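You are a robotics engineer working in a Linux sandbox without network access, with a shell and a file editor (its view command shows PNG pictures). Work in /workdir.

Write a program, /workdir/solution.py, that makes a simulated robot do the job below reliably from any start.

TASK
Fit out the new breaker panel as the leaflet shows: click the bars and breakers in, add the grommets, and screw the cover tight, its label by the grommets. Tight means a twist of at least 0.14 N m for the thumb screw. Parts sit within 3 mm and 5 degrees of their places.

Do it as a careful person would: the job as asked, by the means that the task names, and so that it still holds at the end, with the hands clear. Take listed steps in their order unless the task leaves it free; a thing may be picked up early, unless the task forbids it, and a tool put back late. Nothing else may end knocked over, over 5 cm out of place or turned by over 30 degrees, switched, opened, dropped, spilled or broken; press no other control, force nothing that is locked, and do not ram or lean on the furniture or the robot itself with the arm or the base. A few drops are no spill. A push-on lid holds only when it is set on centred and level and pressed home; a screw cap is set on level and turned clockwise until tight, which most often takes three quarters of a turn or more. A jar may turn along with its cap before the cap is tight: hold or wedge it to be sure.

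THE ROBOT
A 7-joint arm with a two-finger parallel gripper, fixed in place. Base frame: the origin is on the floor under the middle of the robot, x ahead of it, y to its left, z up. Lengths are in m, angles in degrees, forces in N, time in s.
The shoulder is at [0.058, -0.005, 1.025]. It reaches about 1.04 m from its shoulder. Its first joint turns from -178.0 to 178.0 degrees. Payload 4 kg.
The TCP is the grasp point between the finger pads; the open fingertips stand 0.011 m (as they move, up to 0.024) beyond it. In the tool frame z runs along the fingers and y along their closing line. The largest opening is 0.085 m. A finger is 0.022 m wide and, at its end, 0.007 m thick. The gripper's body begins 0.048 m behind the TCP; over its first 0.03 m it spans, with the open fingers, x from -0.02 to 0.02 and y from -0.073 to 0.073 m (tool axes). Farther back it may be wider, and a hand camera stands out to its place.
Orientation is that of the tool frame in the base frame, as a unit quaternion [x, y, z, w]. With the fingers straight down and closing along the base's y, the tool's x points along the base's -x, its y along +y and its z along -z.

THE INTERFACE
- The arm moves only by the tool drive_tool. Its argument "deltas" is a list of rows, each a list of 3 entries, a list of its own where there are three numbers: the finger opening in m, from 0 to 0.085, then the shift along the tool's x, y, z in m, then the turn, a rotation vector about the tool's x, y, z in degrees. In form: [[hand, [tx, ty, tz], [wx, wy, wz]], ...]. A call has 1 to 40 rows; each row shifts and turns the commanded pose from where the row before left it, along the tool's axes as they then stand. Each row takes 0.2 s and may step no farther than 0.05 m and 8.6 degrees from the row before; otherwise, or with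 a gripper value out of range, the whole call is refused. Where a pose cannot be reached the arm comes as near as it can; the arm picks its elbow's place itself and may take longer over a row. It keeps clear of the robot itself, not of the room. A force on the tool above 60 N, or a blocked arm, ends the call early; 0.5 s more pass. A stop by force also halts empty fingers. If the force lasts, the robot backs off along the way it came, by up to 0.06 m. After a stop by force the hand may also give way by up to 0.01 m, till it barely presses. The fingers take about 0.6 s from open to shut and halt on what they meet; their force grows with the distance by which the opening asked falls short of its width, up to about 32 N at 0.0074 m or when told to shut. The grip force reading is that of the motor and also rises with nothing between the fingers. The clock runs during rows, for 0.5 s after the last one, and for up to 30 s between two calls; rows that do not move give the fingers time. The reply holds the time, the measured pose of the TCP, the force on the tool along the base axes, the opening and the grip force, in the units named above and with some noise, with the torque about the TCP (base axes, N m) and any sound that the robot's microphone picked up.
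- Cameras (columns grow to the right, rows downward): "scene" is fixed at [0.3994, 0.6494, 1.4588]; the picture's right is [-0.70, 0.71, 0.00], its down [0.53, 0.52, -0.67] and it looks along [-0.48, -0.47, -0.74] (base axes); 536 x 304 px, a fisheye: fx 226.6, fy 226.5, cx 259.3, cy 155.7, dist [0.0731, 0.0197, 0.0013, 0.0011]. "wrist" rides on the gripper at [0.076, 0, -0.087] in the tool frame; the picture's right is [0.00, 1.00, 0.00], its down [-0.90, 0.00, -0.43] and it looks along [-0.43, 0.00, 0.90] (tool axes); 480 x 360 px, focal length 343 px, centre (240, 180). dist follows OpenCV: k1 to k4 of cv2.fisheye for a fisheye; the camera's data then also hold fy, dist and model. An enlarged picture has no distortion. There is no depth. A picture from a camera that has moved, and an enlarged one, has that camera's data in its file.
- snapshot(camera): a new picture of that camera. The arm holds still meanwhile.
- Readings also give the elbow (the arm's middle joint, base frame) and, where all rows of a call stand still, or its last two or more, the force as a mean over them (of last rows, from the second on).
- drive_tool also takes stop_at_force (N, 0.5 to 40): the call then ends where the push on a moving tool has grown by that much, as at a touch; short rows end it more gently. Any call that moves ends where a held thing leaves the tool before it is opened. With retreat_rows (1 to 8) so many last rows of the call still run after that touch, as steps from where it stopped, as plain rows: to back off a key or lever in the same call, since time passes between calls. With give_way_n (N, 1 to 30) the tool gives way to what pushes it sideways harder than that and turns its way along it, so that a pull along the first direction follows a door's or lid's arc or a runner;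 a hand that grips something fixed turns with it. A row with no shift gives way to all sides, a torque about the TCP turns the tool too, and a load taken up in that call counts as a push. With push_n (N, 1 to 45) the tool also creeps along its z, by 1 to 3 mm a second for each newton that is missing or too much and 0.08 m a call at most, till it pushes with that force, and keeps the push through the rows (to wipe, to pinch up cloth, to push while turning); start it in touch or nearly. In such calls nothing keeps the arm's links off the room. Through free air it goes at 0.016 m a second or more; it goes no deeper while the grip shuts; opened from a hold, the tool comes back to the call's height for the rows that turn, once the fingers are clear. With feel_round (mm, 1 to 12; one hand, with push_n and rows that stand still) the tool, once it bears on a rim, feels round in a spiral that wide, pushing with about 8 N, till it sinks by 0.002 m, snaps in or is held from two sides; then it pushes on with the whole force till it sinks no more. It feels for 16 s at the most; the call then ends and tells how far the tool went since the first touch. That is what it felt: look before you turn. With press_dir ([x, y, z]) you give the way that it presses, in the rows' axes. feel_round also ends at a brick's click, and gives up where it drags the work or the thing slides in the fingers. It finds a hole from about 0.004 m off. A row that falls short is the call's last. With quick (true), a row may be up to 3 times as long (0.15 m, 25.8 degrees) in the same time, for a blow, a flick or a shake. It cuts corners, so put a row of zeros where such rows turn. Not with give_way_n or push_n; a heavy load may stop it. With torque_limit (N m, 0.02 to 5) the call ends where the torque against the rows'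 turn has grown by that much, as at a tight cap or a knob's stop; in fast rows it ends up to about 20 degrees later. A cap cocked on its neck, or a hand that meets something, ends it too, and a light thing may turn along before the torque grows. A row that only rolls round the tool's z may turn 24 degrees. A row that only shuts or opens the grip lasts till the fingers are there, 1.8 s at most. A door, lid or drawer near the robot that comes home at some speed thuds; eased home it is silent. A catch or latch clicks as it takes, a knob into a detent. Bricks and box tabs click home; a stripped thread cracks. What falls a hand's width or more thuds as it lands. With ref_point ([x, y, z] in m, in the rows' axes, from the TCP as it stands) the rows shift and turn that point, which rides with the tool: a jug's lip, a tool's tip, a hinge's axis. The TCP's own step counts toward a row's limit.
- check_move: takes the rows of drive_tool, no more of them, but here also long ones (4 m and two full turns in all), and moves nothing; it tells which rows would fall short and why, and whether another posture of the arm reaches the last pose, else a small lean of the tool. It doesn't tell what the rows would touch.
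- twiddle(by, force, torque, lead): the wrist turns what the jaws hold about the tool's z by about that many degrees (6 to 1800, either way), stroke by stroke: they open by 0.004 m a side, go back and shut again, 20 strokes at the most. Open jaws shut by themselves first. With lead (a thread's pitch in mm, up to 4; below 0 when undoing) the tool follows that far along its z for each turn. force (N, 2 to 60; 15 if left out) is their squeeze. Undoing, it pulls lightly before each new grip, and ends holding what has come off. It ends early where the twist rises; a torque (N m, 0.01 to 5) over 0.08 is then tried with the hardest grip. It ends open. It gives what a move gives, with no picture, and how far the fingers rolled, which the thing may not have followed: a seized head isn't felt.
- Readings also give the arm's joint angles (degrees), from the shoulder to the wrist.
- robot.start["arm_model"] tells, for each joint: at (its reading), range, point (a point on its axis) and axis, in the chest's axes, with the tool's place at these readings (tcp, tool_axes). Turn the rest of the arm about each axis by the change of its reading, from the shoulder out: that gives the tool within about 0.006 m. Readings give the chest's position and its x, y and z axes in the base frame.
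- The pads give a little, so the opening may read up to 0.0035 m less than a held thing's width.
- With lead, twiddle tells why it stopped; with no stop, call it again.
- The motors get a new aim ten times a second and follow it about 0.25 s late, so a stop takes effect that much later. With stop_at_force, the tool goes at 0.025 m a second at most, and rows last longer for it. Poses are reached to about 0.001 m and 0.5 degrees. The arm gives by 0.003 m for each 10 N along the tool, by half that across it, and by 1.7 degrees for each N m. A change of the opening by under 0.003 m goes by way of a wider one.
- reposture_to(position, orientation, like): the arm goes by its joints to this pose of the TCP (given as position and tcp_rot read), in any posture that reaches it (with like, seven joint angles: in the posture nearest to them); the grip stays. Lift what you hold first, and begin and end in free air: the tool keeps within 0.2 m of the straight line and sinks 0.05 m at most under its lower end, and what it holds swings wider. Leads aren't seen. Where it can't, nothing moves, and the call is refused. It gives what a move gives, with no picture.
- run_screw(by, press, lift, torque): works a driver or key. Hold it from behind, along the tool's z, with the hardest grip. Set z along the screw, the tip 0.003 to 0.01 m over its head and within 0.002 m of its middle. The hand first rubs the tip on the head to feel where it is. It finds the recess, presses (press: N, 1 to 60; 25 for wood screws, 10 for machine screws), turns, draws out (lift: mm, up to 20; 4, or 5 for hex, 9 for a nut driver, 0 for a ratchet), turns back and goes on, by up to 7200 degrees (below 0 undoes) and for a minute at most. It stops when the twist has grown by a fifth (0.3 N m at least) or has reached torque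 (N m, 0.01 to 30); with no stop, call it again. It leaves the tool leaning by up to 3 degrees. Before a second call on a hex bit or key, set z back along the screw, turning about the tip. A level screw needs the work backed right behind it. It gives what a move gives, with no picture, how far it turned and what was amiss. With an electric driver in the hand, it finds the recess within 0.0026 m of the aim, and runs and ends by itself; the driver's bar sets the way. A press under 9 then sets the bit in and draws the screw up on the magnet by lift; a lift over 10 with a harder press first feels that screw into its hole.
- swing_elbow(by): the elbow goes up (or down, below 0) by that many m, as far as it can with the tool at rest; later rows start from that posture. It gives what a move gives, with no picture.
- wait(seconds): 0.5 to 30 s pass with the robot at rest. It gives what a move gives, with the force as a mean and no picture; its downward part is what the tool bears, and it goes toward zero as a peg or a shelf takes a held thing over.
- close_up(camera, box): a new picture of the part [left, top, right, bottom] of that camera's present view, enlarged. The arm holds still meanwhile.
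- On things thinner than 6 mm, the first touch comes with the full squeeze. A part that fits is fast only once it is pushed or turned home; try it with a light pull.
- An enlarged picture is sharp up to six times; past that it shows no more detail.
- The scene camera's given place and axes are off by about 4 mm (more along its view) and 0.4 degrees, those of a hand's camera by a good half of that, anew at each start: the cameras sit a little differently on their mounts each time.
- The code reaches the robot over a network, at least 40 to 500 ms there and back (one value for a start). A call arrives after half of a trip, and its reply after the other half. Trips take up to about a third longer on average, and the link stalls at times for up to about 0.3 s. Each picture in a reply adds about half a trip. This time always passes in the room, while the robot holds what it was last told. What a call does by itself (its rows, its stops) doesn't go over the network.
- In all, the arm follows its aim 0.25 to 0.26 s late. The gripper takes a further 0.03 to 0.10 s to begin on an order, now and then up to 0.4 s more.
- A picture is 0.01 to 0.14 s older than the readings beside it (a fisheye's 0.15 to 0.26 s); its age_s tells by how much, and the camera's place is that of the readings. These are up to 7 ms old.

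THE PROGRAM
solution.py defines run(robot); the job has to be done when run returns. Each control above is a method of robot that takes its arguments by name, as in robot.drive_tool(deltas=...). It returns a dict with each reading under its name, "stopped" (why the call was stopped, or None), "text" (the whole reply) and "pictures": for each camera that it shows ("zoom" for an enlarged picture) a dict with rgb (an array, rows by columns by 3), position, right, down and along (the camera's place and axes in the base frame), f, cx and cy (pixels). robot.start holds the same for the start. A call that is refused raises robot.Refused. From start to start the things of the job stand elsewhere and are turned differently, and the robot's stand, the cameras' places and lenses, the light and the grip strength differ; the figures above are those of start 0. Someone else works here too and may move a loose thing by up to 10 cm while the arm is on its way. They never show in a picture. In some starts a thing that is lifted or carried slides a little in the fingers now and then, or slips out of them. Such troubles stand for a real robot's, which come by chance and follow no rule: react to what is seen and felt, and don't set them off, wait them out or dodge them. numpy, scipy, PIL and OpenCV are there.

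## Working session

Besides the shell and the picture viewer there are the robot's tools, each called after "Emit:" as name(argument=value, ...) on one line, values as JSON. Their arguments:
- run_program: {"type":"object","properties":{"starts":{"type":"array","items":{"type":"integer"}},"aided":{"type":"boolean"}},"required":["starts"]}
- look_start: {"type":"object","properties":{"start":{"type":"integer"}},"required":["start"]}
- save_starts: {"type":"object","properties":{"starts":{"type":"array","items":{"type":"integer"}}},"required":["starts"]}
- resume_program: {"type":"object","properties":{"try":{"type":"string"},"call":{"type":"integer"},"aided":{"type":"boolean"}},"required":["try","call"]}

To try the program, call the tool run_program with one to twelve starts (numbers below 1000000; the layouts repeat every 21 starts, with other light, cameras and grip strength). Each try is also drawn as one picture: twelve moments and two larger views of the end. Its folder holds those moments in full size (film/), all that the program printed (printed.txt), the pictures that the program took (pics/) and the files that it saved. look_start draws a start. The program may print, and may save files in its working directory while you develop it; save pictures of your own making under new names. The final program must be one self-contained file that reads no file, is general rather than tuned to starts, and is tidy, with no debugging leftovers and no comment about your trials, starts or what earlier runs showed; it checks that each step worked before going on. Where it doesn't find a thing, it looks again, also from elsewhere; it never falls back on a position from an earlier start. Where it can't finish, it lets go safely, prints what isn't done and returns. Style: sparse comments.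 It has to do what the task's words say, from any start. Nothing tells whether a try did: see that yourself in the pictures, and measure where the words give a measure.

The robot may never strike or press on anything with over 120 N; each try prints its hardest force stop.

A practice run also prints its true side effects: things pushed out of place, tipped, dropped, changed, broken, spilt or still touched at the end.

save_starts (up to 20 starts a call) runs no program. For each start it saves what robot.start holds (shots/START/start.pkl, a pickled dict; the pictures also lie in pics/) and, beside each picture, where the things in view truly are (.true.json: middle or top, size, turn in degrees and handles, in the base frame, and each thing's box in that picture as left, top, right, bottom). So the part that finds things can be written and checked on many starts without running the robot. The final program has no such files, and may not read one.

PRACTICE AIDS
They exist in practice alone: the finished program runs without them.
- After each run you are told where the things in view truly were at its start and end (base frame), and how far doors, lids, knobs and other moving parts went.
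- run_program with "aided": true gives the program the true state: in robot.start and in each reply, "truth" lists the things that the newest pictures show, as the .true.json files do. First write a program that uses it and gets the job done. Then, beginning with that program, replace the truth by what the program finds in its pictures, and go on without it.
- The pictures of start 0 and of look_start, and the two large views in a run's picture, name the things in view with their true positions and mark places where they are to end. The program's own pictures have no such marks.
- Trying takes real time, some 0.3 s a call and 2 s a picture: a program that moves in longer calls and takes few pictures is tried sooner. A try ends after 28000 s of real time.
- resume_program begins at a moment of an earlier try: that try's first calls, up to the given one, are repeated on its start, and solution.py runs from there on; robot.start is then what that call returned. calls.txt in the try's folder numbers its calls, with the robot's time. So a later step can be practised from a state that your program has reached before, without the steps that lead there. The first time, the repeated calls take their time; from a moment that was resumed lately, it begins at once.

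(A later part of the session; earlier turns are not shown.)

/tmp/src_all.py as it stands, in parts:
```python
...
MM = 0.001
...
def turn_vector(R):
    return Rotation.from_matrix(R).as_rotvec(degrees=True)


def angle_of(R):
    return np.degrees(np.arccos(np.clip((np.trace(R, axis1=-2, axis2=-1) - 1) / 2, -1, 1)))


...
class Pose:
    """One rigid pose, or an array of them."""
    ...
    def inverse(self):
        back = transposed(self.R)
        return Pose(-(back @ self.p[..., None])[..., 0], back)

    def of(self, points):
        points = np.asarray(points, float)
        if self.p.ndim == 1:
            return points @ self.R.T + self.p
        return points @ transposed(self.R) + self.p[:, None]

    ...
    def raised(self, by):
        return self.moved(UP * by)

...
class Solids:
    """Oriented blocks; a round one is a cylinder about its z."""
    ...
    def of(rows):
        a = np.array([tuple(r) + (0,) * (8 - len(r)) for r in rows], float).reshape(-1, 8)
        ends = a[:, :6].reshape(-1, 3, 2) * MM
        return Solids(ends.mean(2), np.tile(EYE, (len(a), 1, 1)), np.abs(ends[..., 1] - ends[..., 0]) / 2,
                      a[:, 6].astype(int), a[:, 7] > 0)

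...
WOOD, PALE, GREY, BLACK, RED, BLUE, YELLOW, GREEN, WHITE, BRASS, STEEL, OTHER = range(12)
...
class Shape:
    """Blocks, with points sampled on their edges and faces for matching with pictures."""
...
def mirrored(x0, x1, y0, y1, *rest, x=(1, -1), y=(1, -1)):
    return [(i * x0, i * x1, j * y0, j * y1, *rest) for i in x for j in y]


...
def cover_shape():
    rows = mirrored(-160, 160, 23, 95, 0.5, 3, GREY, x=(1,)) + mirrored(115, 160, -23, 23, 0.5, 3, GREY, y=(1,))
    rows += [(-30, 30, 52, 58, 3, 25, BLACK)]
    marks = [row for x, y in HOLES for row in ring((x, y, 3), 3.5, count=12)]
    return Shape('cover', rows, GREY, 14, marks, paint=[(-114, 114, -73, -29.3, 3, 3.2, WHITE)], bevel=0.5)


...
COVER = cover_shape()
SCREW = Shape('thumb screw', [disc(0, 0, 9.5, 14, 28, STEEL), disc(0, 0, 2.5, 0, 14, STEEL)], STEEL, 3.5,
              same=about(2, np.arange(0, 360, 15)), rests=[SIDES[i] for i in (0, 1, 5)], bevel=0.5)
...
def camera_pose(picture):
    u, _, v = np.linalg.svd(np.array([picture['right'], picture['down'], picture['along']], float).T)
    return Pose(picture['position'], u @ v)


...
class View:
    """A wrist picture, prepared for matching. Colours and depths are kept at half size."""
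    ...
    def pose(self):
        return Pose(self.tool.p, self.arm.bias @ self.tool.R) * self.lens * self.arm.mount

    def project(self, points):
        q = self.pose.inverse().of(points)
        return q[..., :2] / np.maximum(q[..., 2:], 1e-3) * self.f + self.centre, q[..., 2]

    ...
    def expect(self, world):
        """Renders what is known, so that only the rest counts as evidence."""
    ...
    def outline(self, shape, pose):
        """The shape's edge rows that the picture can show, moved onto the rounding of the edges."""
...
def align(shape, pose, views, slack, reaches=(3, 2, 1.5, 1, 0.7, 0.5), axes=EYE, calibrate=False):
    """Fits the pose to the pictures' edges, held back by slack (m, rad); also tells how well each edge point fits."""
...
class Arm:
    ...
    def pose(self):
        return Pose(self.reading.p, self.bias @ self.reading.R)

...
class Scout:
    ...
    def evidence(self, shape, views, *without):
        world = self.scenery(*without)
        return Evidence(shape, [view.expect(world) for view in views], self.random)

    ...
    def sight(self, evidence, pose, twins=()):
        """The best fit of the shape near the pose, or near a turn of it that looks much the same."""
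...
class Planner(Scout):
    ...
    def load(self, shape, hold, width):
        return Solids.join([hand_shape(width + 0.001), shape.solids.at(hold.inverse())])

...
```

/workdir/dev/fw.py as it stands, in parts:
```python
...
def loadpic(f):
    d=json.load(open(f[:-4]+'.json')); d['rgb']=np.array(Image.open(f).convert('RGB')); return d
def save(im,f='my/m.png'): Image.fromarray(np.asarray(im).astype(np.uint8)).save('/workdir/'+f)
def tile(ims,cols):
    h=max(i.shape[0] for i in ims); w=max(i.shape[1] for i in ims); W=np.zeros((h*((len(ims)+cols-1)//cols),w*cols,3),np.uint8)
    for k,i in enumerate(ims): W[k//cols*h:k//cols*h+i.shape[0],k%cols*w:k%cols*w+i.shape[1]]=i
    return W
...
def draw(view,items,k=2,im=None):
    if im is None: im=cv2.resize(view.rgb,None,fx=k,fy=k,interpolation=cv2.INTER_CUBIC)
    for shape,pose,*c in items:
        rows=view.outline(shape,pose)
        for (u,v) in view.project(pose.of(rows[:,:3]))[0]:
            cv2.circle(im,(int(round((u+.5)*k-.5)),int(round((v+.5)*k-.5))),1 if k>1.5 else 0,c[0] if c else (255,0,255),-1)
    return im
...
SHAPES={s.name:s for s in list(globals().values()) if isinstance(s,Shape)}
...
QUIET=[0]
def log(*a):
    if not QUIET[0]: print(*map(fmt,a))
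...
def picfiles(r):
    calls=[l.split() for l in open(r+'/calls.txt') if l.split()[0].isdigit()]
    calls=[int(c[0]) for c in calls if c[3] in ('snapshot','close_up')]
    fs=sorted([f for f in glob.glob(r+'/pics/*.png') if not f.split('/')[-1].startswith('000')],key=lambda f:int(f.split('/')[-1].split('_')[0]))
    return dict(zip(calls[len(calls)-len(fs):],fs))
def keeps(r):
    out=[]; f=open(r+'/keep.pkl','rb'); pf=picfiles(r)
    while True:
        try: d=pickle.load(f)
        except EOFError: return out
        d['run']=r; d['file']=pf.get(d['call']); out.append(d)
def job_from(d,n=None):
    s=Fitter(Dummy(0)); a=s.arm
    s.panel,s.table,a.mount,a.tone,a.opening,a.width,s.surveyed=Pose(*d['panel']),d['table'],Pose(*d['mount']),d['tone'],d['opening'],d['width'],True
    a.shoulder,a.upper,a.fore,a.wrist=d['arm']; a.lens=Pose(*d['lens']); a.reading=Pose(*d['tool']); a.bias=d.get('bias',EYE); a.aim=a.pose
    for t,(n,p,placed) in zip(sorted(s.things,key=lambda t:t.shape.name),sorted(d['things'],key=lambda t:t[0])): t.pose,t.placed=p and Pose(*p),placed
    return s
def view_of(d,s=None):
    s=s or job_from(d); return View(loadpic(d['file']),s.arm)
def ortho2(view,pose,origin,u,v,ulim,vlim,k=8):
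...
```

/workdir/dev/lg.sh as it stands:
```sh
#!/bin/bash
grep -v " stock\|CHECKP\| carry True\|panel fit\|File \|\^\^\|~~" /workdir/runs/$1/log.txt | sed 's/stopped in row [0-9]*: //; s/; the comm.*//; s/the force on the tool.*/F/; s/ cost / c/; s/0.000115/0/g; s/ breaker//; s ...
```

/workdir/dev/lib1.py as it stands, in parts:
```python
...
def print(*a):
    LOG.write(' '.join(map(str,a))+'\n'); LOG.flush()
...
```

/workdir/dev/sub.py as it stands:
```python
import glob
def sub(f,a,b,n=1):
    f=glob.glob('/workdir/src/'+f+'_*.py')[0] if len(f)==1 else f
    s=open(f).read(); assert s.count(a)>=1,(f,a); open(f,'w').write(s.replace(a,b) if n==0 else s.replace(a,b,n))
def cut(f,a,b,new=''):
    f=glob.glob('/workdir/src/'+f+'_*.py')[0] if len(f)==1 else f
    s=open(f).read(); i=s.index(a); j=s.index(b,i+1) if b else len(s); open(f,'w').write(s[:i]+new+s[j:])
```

```bash
cd /workdir; dev/lg.sh 016_start0 | cut -c1-170 | head -34;  dev/lg.sh 016_start1 | cut -c1-170 | head -30
```

```text
15 32/4 calibrated 0.857 [0.770 0.064 0.741] -45 [-0.320 -0.951 0.966] [0.103 -0.132 0.042] [0.039 -0.064 0.059]
34 86/36 cover 0.903 [981.1 -229.9 758.9] [981.0 -230.0 759.0] [0 0 1.0]
34 86/39 Traceback (most recent call last):
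    s.install(seats[15]); checkpoint(s,'15')
    raise Failure(f'there is no grip for the {seat.shape.name}')
<run_path>.Failure: there is no grip for the cover

34 86/39 strip 2.19 0.045 [137.5 -5.9 14.8] [0 0.707 -0.707]
36 92/39  inspect cover 0.881 0.882 0.767 [-0.137 0.134 0.144] [0.046 -0.006 -0.051]
41 99/39  grip True 45.2 [-0.544 0.487 -0.630] [0.080 0.460 -0.1]
42 100/39 before [-0.350 0.2 0.340] [0.120 0.060 0.150]
43 103/39 lifted [0.1 0.4 -4.0] [-0.240 0.120 -0.040] 45.2
45 104/40  in hand cover [0.935 0.817 0.245 0.232] [0.570 0.002 -0.102] [-0.3 1.4 0.1]
48 108/40  in hand cover [0.932 0.696 0.279 0.336] [0.457 -0.051 -0.254] [-0.2 1.6 -0.0]
49 110/40  lower [-8.1 -4.2 0.6] [1.4 0.4 -3.2]  F
52 115/42 move thumb screw final c0.135 w 0.019 hold [0.0 5.0 37.3] [0 0 -1.0] lean 0 0
54 121/43  inspect thumb screw 0.918 0.351 0.561 [1.9 1.9 -4.3] [1.0 -1.1 -0.3]
60 129/43  grip True 18.7 [-0.204 0.214 0.779] [-0.170 -0.170 -0.020]
63 133/43  in hand thumb screw [0.756 0.464 0.4 0.486] [-0.774 0.003 -0.565] [0.001 0.108 0]
70 142/43  lower [0.2 0.6 1.7] [-0.2 0.5 0.5]  F
74 146/43  verify 0.331 -0.567 0.0259 [-1.4 1.5 0.8] [-0.109 -0.091 -0.002]
75 147/45  strokes 310 [5.0 0.0 37.3] [0 0 -1.0] 7.74e-19
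79 161/45   shut 0 [0.040 -0.090 0.060] 0347 [-0.525 0.288 -0.448]
80 168/45   stroke 270 0 [-0.7 0 0.7] [0.010 -0.040 0.020] 0.0239 [-0.267 0.759 -0.548]  
84 179/45   shut 0.1 [0.140 0.020 -0.230] 0275 [0.475 0.088 0.452]
85 186/45   stroke 540 0.1 [1.3 0.8 0.1] [0 0.020 -0.020] -0.0249 [1.0 0.4 -0.3]  
89 197/45   shut 0 [0.1 -0.030 0.060] -5.66e-05 [0.075 0.388 0.452]
90 204/45   stroke 810 0 [0 0.7 0] [0.030 0 0.010] 0.011 [0.106 -0.434 -0.448]  
94 214/45   shut 0.3 [0 0.090 0.240] 0.0104 [-0.225 -0.212 0.852]
95 222/45   stroke 1.08e+03 0.3 [1.1 -0.1 0.7] [0 0.040 0] -0.00587 [1.4 0.3 -0.7]  
100 234/46   shut 0 [0.160 0.2 -0.120] 0.0111 [-0.025 0.288 0.052]
101 241/46   stroke 1.35e+03 0 [-0.3 0 0.4] [-0.020 -0.010 0.010] 0.0113 [0.585 -0.628 -0.348]  
105 252/46   shut 0.1 [0.150 0.240 -0.010] 0.0213 [-0.225 -0.212 0.852]
106 259/46   stroke 1.62e+03 0.1 [-0.5 -0.8 0.2] [-0.030 -0.030 0.010] 0.0116 [0.1 0.6 -1.5]  
16 42/4 calibrated 0.881 [0.541 -0.451 0.740] -90 [-0.2 1.0 1.9] [-0.056 0.059 0.039] [0.041 0.012 -0.122]
35 105/36 cover 0.922 [510.1 -831.9 752.3] [510.0 -831.7 752.6] [-0.039 0.058 0.998]
35 105/38 Traceback (most recent call last):
    s.install(seats[15]); checkpoint(s,'15')
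    move = self.plan(thing, goal, hover, 47, 0.085 if seat.aside else 0.045)
    holding = np.minimum(holding, (least + onward[:, None]).min(0))
    return umr_minimum(a, axis, None, out, keepdims, initial, where)
ValueError: zero-size array to reduction operation minimum which has no identity

35 105/38 strip 2.49 0.045 [-137.5 -19.0 18.4] [0 0.609 -0.793]
37 111/39  inspect cover 0.898 0.85 0.77 [-0.421 0.210 0.144] [0.032 0.062 0.033]
43 122/39  grip True 45.2 [-0.225 -0.192 -0.169] [-0.050 0.460 0.230]
44 123/39 before [-0.270 -0.070 0.160] [-0.090 0.170 0]
45 126/39 lifted [0.3 -0.1 -3.0] [0.060 -0.180 0.060] 45.2
47 128/39  in hand cover [0.246 0.224 0.248 0.279] [-6.4 0.4 6.5] [0.441 -0.101 -0.135]
50 133/40  in hand cover [0.24 0.246 0.237 0.322] [-6.5 0.4 6.6] [0.388 -0.241 -0.189]
51 136/40  lower [-1.1 -0.9 23.7] [0.0 -0.7 -3.9]  F
54 142/40 move thumb screw final c0.391 w 0.019 hold [-4.8 1.3 43.3] [0 0 -1.0] lean 0 0
56 147/41  inspect thumb screw 0.88 0.539 0.659 [2.3 2.0 -3.1] [-0.599 0.345 0.183]
61 156/41  grip True 18.8 [0.971 0.085 0.390] [0.060 0.070 0.290]
64 162/41  in hand thumb screw [0.867 0.411 0.372 0.538] [-0.868 -0.001 -0.521] [0 0.094 0]
68 169/41  lower [0.5 -0.6 1.6] [-0.2 0.5 1.1]  F
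72 174/41  verify 0.367 -0.393 0.0562 [1.9 -0.0 -0.7] [-0.047 0.101 0]
73 176/43  strokes 255 [5.0 0.0 37.3] [0 0 -1.0] 7.74e-19
76 187/43   shut 0.2 [0.010 -0.230 0.2] -0.0193 [-0.334 0.120 -0.672]
77 195/43   stroke 255 0.2 [0.2 0.2 0.7] [0 -0.040 0.010] 0.0112 [-0.361 -0.012 0.328]  
82 208/43   shut 0 [-0.360 -0.080 -0.120] -0.0116 [-0.834 -0.780 -0.472]
83 215/43   stroke 510 0 [0.5 -0.2 -0.2] [-0.010 0 0.010] 0.00883 [1.0 1.3 -0.8]  
88 229/43   shut 0 [0.3 -0.1 -0.1] 0.0316 [0.066 -0.280 -0.072]
89 236/43   stroke 765 0 [1.0 0.9 0] [0.020 0.020 0.030] 0.0351 [-0.4 0.2 -1.1]  
```

```bash
cd /workdir/dev; export OMP_NUM_THREADS=1; cat > t22.py <<'EOF'
from fw import *
ims=[]
for r,kinds in (('016_start5',('inspect','hand','placed')),('016_start10',('hand',)),('016_start0',('hand',)),('016_start1',('hand',))):
    done=set()
    for d in keeps('/workdir/runs/'+r):
        if d['shape']=='cover' and d['kind'] in kinds and d['kind'] not in done:
            done.add(d['kind']); v=view_of(d); ims.append(draw(v,[(COVER,Pose(*d['pose']))],1.0))
            for (u,w) in v.project(Pose(*d['pose']).of(v.outline(COVER,Pose(*d['pose']))[:,:3]))[0]: cv2.circle(ims[-1],(int(u),int(w)),1,(255,0,255),-1)
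save(tile(ims,3))
import numpy as np
for r in ('016_start5','016_start10','016_start0','016_start1'):
    f=open(f'/workdir/runs/{r}/notes.pkl','rb'); N=[]
    while True:
        try: N.append(pickle.load(f))
        except EOFError: break
    N=[n for n in N if n[0]>15 and n[6]>=2]; D=np.array([n[2] for n in N]); O=np.array([n[3] for n in N]); T=np.array([n[4] for n in N]); b=np.radians(turn_vector(N[-1][5]))
    big=np.linalg.norm(D,axis=1)>.12
    d=pickle.load(open(f'/workdir/runs/{r}/state_survey.pkl','rb'))
    print(r,d['panel'][0]*1000,Pose(*d['panel']).yaw,len(N),big.sum(),'off rms',O[big].std(0)*1000,'max',np.linalg.norm(O,axis=1).max()*1000,'twist',np.linalg.norm(T,axis=1).max())
EOF
python3 t22.py
```

```text
016_start5 [664.96 169.41 740.44] -44.96902396488956 15 11 off rms [0.64 0.46 0.75] max 1.6698456862962128 twist 0.5612911933321825
016_start10 [ 490.61 -350.11  740.76] -90.09179445640031 13 11 off rms [1.21 1.06 1.  ] max 3.953688535812255 twist 0.25437562687995213
016_start0 [770.12  64.05 740.55] -44.99723364873599 16 10 off rms [1.04 0.98 1.92] max 3.56013643495929 twist 0.4859679597734762
016_start1 [ 540.67 -450.77  740.37] -89.98584615395728 17 10 off rms [1.44 1.45 1.26] max 3.7513793136679574 twist 0.5927000495288408
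```

View /workdir/my/m.png

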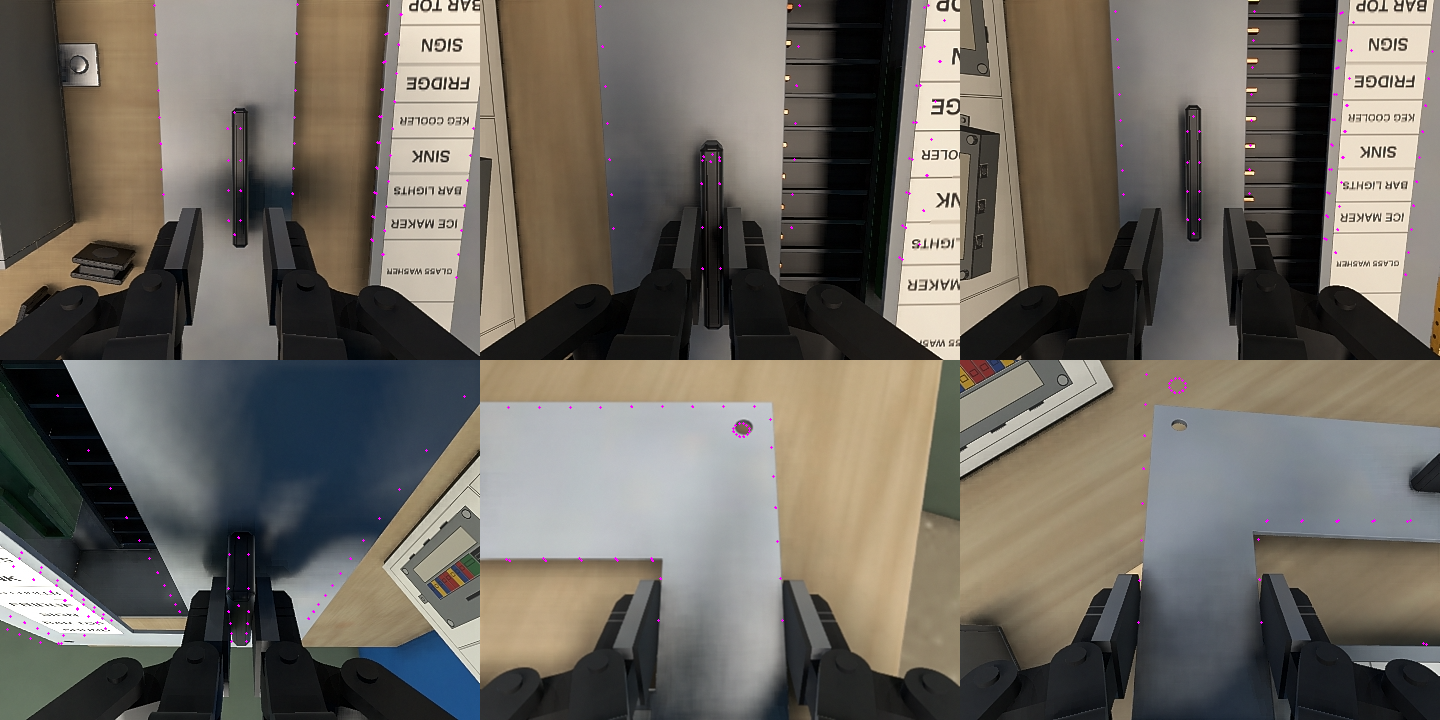

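```bash
cd /workdir/dev; export OMP_NUM_THREADS=1; cat > t23.py <<'EOF'
from fw import *
QUIET[0]=1
def allviews(r,lo,hi):
    s=job_from(pickle.load(open(r+'/state_survey.pkl','rb'))); vs=[]; K={d['call']:d for d in keeps(r)}
    for c,f in sorted(picfiles(r).items()):
        if lo<=c<=hi:
            pic=loadpic(f); s.arm.reading=camera_pose(pic)*s.arm.lens.inverse(); s.arm.width=K[c]['width'] if c in K else 0.085; vs.append(View(pic,s.arm))
    return s,vs
if __name__=='__main__':
    ims=[]
    for r,hi in (('016_start5',35),('016_start10',35)):
        s,vs=allviews('/workdir/runs/'+r,15,hi); th=next(t for t in s.things if t.shape is COVER)
        ev=s.evidence(COVER,vs,th); p=s.sight(ev,th.pose).pose; print(p.p*1000,p.R[2],s.table)
        for v in (vs[-1],vs[-2],vs[-3]):
            print('eye',p.inverse().of(v.pose.p)*1000)
            ims.append(ortho2(v,p,(0,0,25),(1,0,0),(0,1,0),(-42,42),(40,70),5))
        for v in (vs[-1],vs[-2],vs[-3]):
            ims.append(ortho2(v,p,(0,51 if p.inverse().of(v.pose.p)[1]<.055 else 59,0),(1,0,0),(0,0,1),(-42,42),(-2,32),5))
    save(tile(ims,3))
EOF
python3 t23.py
```

```text
[845.26 -95.63 758.7 ] [ 0. -0.  1.] 0.7400447321266443
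eye [ 30.52  51.33 188.87]
eye [ 45.73 160.14 377.  ]
eye [-119.9   116.92  377.08]
[ 449.99 -732.09  759.24] [0. 0. 1.] 0.7403626192545881
eye [-159.51   54.09   96.99]
eye [ 79.59 147.56 377.08]
eye [-89.8   47.23 398.59]
```

View /workdir/my/m.png

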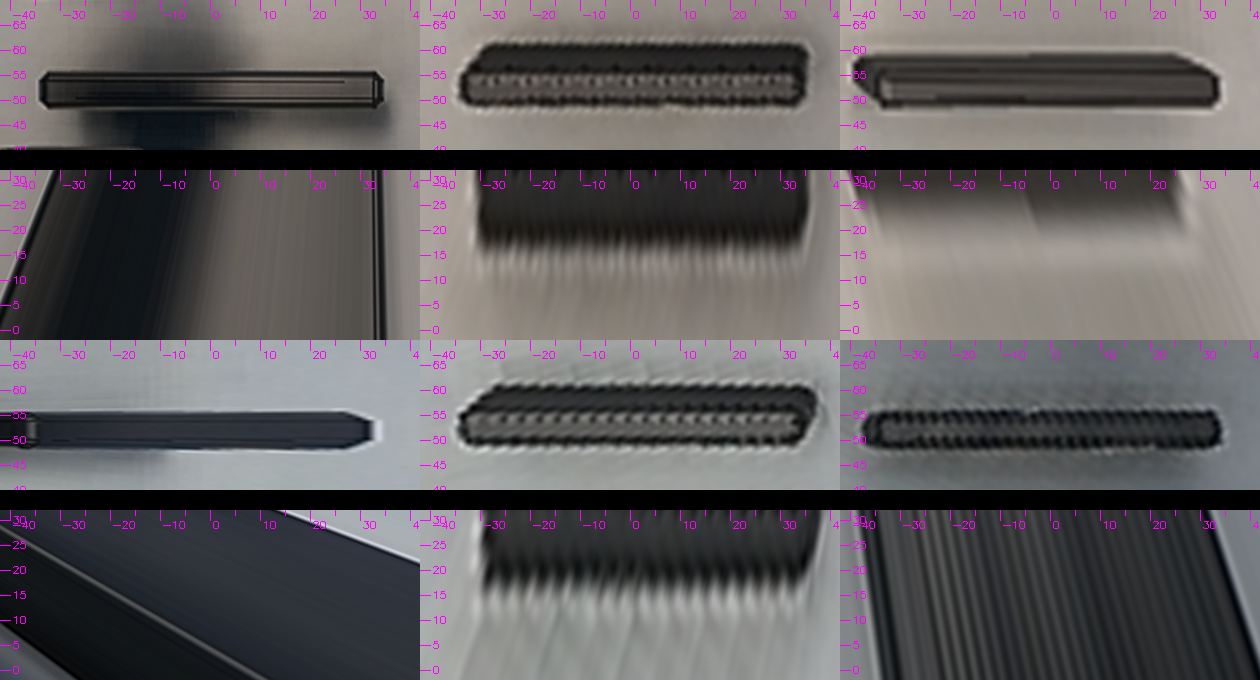

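```bash
cd /workdir/dev; export OMP_NUM_THREADS=1; python3 - <<'EOF'
from sub import *
sub('b',"mirrored(-160, 160, 23, 95, 0.5, 3, GREY, x=(1,)) + mirrored(115, 160, -23, 23, 0.5, 3, GREY, y=(1,))","mirrored(-160, 160, 23, 95, 0, 3, GREY, x=(1,)) + mirrored(115, 160, -23, 23, 0, 3, GREY, y=(1,))")
sub('b',"rows += [(-30, 30, 52, 58, 3, 25, BLACK)]","rows += [HANDLE + (BLACK,)]")
sub('b',"HOLES = ","HANDLE = (-35, 35, 48, 56, 3, 25)\nHOLES = ")
sub('b',"Shape('cover', rows, GREY, 14,","Shape('cover', rows, GREY, 10,")
EOF
cat > t24.py <<'EOF'
from fw import *
ims=[]
for r in ('016_start5','016_start10','016_start0','016_start1'):
    for d in keeps('/workdir/runs/'+r):
        if d['shape']=='thumb screw':
            v=view_of(d); p=Pose(*d['pose']); c=v.project(p.of([0,0,.018]))[0]; k=3
            im=draw(v,[(SCREW,p)],k); im=np.pad(im,((300,300),(300,300),(0,0))); x,y=(c*k+300).astype(int)
            ims.append(im[y-150:y+170,x-130:x+130])
save(tile(ims,6))
EOF
python3 t24.py
```

```text
(no output)
```

View /workdir/my/m.png

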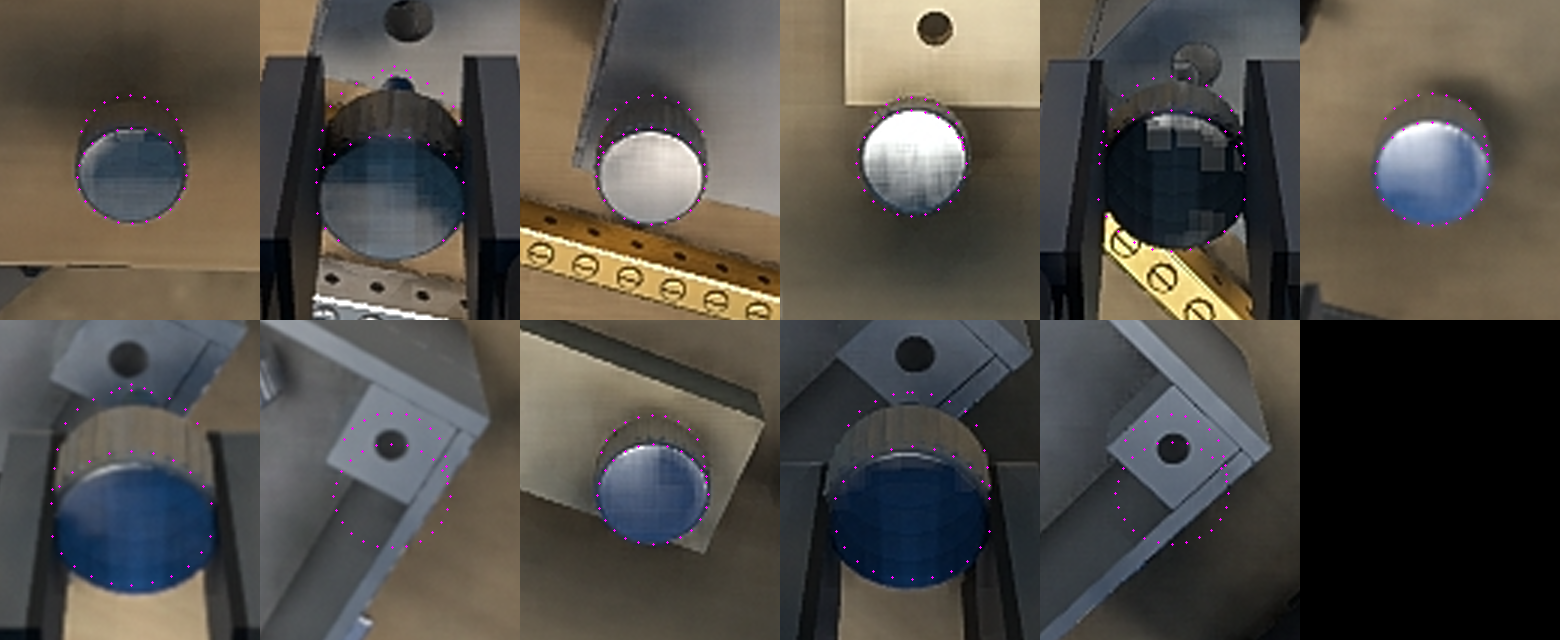

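```bash
cd /workdir/dev; export OMP_NUM_THREADS=1; cat > t25.py <<'EOF'
from fw import *
for r in ('014_start0','014_start1','014_start44','016_start5','016_start10','016_start0','016_start1'):
    for d in keeps('/workdir/runs/'+r):
        if d['kind']!='hand': continue
        s=job_from(d); shape=SHAPES[d['shape']]; p=Pose(*d['pose']); arm=s.arm
        held=[t for t in s.things if t.shape is shape and not t.placed]
        v=view_of(d,s).expect(Solids.of([]))
        if shape is COVER: p=p*Pose([0,0.003*(d['width']<.02),0])
        tilt=0.03 if shape is COVER else 0.002
        a=align(shape,p,[v],(0.0007,1e-4,1e-4,tilt,0.02,0.002),(1,.7,.5,.3),arm.pose.R)
        b=[align(shape,p.raised(-z),[v],(2e-4,2e-4,0.002,0.02,0.02,0.002),(1.2,.8,.5,.3)) for z in (.003,.005,.007,.009)]
        b=max(b,key=lambda x:x[1].mean())
        log(r[1:3]+r[9:],d['call'],shape.name[:7],'%.2f'%a[1].mean(),'%.2f'%(arm.pose.R.T@(a[0].of(shape.middle)-p.of(shape.middle))/MM)[0],'%.1f'%angle_of(a[0].R@p.R.T),'| %.2f'%b[1].mean(),'%.1f'%((b[0].of(shape.middle)-p.of(shape.middle))/MM)[2],'%.1f'%angle_of(b[0].R@p.R.T),'<<<' if b[1].mean()>a[1].mean() else '')
EOF
python3 t25.py | paste - - | expand -t 62
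```

```text
140 41 neutral 0.79 -0.06 0.2 | 0.64 -2.9 0.1                 140 58 ground  0.87 0.05 0.0 | 0.76 -2.5 0.1 
140 97 main br 0.68 -0.06 0.2 | 0.59 -9.1 0.3                 140 118 double  0.77 -0.12 0.1 | 0.81 -2.4 0.4 <<<
140 137 red bre 0.71 0.01 0.2 | 0.70 -2.2 0.3                 140 156 blue br 0.77 0.23 0.2 | 0.75 -1.9 0.3 
140 179 yellow  0.71 -0.16 0.2 | 0.61 -2.9 0.1                140 211 yellow  0.72 -0.09 0.1 | 0.67 -2.5 0.1 
140 232 red bre 0.70 0.14 0.2 | 0.64 -2.2 0.2                 140 250 red bre 0.73 0.17 0.4 | 0.74 -1.8 0.3 <<<
140 266 red bre 0.74 0.20 0.0 | 0.61 -2.6 0.2                 140 295 blue br 0.72 0.14 0.0 | 0.67 -2.1 0.1 
140 312 blue br 0.76 0.07 0.1 | 0.52 -2.9 0.2                 141 40 neutral 0.84 -0.06 0.1 | 0.75 -2.5 0.2 
141 62 ground  0.83 0.07 0.1 | 0.83 -2.5 0.2                  141 93 main br 0.61 0.12 0.1 | 0.69 -1.9 0.5 <<<
141 115 double  0.70 -0.25 0.2 | 0.63 -1.9 0.4                141 148 red bre 0.70 -0.47 0.5 | 0.56 -8.6 0.1 
141 212 blue br 0.75 0.28 0.1 | 0.77 -2.3 0.8 <<<             141 234 yellow  0.80 0.23 0.6 | 0.79 -1.7 0.4 
141 257 red bre 0.73 0.03 0.0 | 0.52 -2.4 0.1                 141 279 red bre 0.76 -0.02 0.1 | 0.59 -2.2 0.3 
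141 302 blue br 0.71 0.06 0.1 | 0.61 -2.3 0.4                 141 321 yellow  0.73 -0.25 0.1 | 0.46 -2.8 0.3 
141 356 blue br 0.67 0.08 0.0 | 0.67 -2.1 0.3 <<<             141 372 grommet 0.87 0.06 0.0 | 0.78 -3.1 0.0 
141 397 grommet 0.81 0.05 0.1 | 0.63 -3.5 0.0                 141 412 grommet 0.70 -0.07 0.0 | 0.60 -3.0 0.0 
141 433 grommet 0.65 -0.03 0.0 | 0.50 -2.4 0.0                141 449 grommet 0.75 0.03 0.0 | 0.62 -2.8 0.0 
1444 39 neutral 0.88 -0.13 0.1 | 0.74 -2.7 0.2                1444 58 ground  0.81 0.01 0.1 | 0.72 -9.0 0.2 
1444 81 main br 0.81 -0.07 0.3 | 0.64 -3.4 0.4                1444 102 double  0.80 -0.05 0.2 | 0.68 -2.3 0.1 
1444 124 red bre 0.66 0.13 0.3 | 0.51 -2.1 0.2                1444 154 blue br 0.81 0.00 0.1 | 0.66 -2.7 0.5 
1444 176 yellow  0.73 0.10 0.2 | 0.60 -2.2 0.3                1444 197 red bre 0.78 0.02 0.4 | 0.65 -1.9 0.1 
1444 218 red bre 0.75 0.09 0.1 | 0.67 -2.7 0.4                1444 239 blue br 0.74 -0.13 0.4 | 0.60 -3.0 0.2 
1444 259 yellow  0.79 0.15 0.3 | 0.68 -2.5 0.1                1444 299 blue br 0.82 0.18 0.4 | 0.64 -2.0 0.1 
1444 322 grommet 0.68 0.01 0.0 | 0.64 -5.0 0.1                1444 341 grommet 0.50 -0.04 0.0 | 0.53 -2.8 0.0 <<<
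1444 357 grommet 0.58 0.02 0.0 | 0.59 -2.7 0.0 <<<            165 43 cover 0.25 -0.01 0.1 | 0.89 -5.9 0.4 <<<
165 66 thumb s 0.63 -0.10 0.0 | 0.63 -9.5 0.1                 1610 43 cover 0.45 -0.27 0.3 | 0.77 -2.0 0.3 <<<
1610 62 thumb s 0.84 -0.05 0.0 | 0.71 -2.4 0.1                160 45 cover 0.60 0.23 0.4 | 0.45 -2.4 0.5 
160 48 cover 0.60 0.17 0.3 | 0.46 -2.3 0.5                    160 63 thumb s 0.53 -0.05 0.0 | 0.52 -9.2 0.0 
161 47 cover 0.25 -0.01 0.2 | 0.24 -9.0 0.0                   161 50 cover 0.24 -0.01 0.1 | 0.28 -4.9 0.1 <<<
161 64 thumb s 0.64 -0.12 0.1 | 0.53 -9.4 0.1                 
```

```bash
cd /workdir; ls; ls src dev; wc -l src/*.py; cat dev/build.sh; cat dev/hook.py
```

```text
dev
my
pics
runs
shots
solution.py
src
start0
dev:
ba.py
build.sh
c1.py
c2.py
c3.py
e1.py
e2.py
e3.py
e4.py
e5.py
e6.py
fw.py
hook.py
lg.sh
lib0.py
lib1.py
mont.py
sub.py
t1.py
t10.py
t11.py
t12.py
t13.py
t14.py
t15.py
t16.py
t17.py
t18.py
t19.py
t2.py
t20.py
t21.py
t22.py
t23.py
t24.py
t25.py
t3.py
t4.py
t5.py
t6.py
t7.py
t8.py
t9.py
vis.py
x1.py
x2.py
x3.py
x4.py

src:
a_geometry.py
b_shapes.py
c_vision.py
d_arm.py
e_scene.py
f_grips.py
g_job.py
  209 src/a_geometry.py
  186 src/b_shapes.py
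  334 src/c_vision.py
  163 src/d_arm.py
  334 src/e_scene.py
  174 src/f_grips.py
  259 src/g_job.py
 1659 total
#!/bin/bash
cd /workdir; cat src/*.py dev/hook.py "$@" > solution.py; python3 -c "import ast;ast.parse(open('solution.py').read())" && wc -l solution.py


import time, pickle, os, traceback
np.set_printoptions(suppress=True, linewidth=250, precision=2)
LOG=open('log.txt','w'); CLOCK=[0,0.0]; T0=time.process_time()
def fmt(a):
    if isinstance(a,(float,np.floating)): return '%.3g'%a
    if isinstance(a,np.ndarray): return '['+' '.join('%.*f'%(1 if np.abs(a).max()>1.01 else 3,x) for x in a.ravel())+']'
    if isinstance(a,list): return '['+' '.join(map(fmt,a))+']'
    return str(a)
def log(*a): LOG.write('%d %.0f/%.0f '%(CLOCK[0],CLOCK[1],time.process_time()-T0)+' '.join(map(fmt,a))+'\n'); LOG.flush()
def state(s): return dict(panel=(s.panel.p,s.panel.R),table=s.table,mount=(s.arm.mount.p,s.arm.mount.R),tone=s.arm.tone,bias=s.arm.bias,lens=(s.arm.lens.p,s.arm.lens.R),width=s.arm.width,opening=s.arm.opening,
    arm=(s.arm.shoulder,s.arm.upper,s.arm.fore,s.arm.wrist),tool=(s.arm.reading.p,s.arm.reading.R),things=[(t.shape.name,None if t.pose is None else (t.pose.p,t.pose.R),t.placed) for t in s.things],call=CLOCK[0])
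def keep(s,kind,view,shape,pose):
    with open('keep.pkl','ab') as f: pickle.dump(dict(state(s),kind=kind,shape=shape.name,pose=(pose.p,pose.R)),f)
def checkpoint(s,name):
    s.arm.hold_still(1); pickle.dump(state(s),open(f'state_{name}.pkl','wb')); log('CHECKPOINT',name)
def restore(s,path):
    d=pickle.load(open(path,'rb')); a=s.arm
    s.panel,s.table,a.mount,a.tone,a.opening,s.surveyed=Pose(*d['panel']),d['table'],Pose(*d['mount']),d['tone'],d['opening'],True
    for t,(n,p,placed) in zip(sorted(s.things,key=lambda t:t.shape.name),sorted(d['things'],key=lambda t:t[0])): t.pose,t.placed=p and Pose(*p),placed
    CLOCK[0]=d['call']; a.bias=d.get('bias',EYE); a.aim=a.pose
def note(*a):
    with open('notes.pkl','ab') as f: pickle.dump((CLOCK[0],)+a,f)
class Spy:
    def __init__(s,robot,first=None):
        s.robot,s.start,s.Refused=robot,robot.start,robot.Refused
        if first: s.start={**pickle.load(open(first,'rb')),**{k:v for k,v in robot.start.items() if k!='pictures'}}
        else: pickle.dump(dict(robot.start),open('start.pkl','wb'))
    def __getattr__(s,name):
        def call(**k):
            CLOCK[0]+=1; r=getattr(s.robot,name)(**k); CLOCK[1]=r.get('t',CLOCK[1]); s.last=r; return r
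        return call
```

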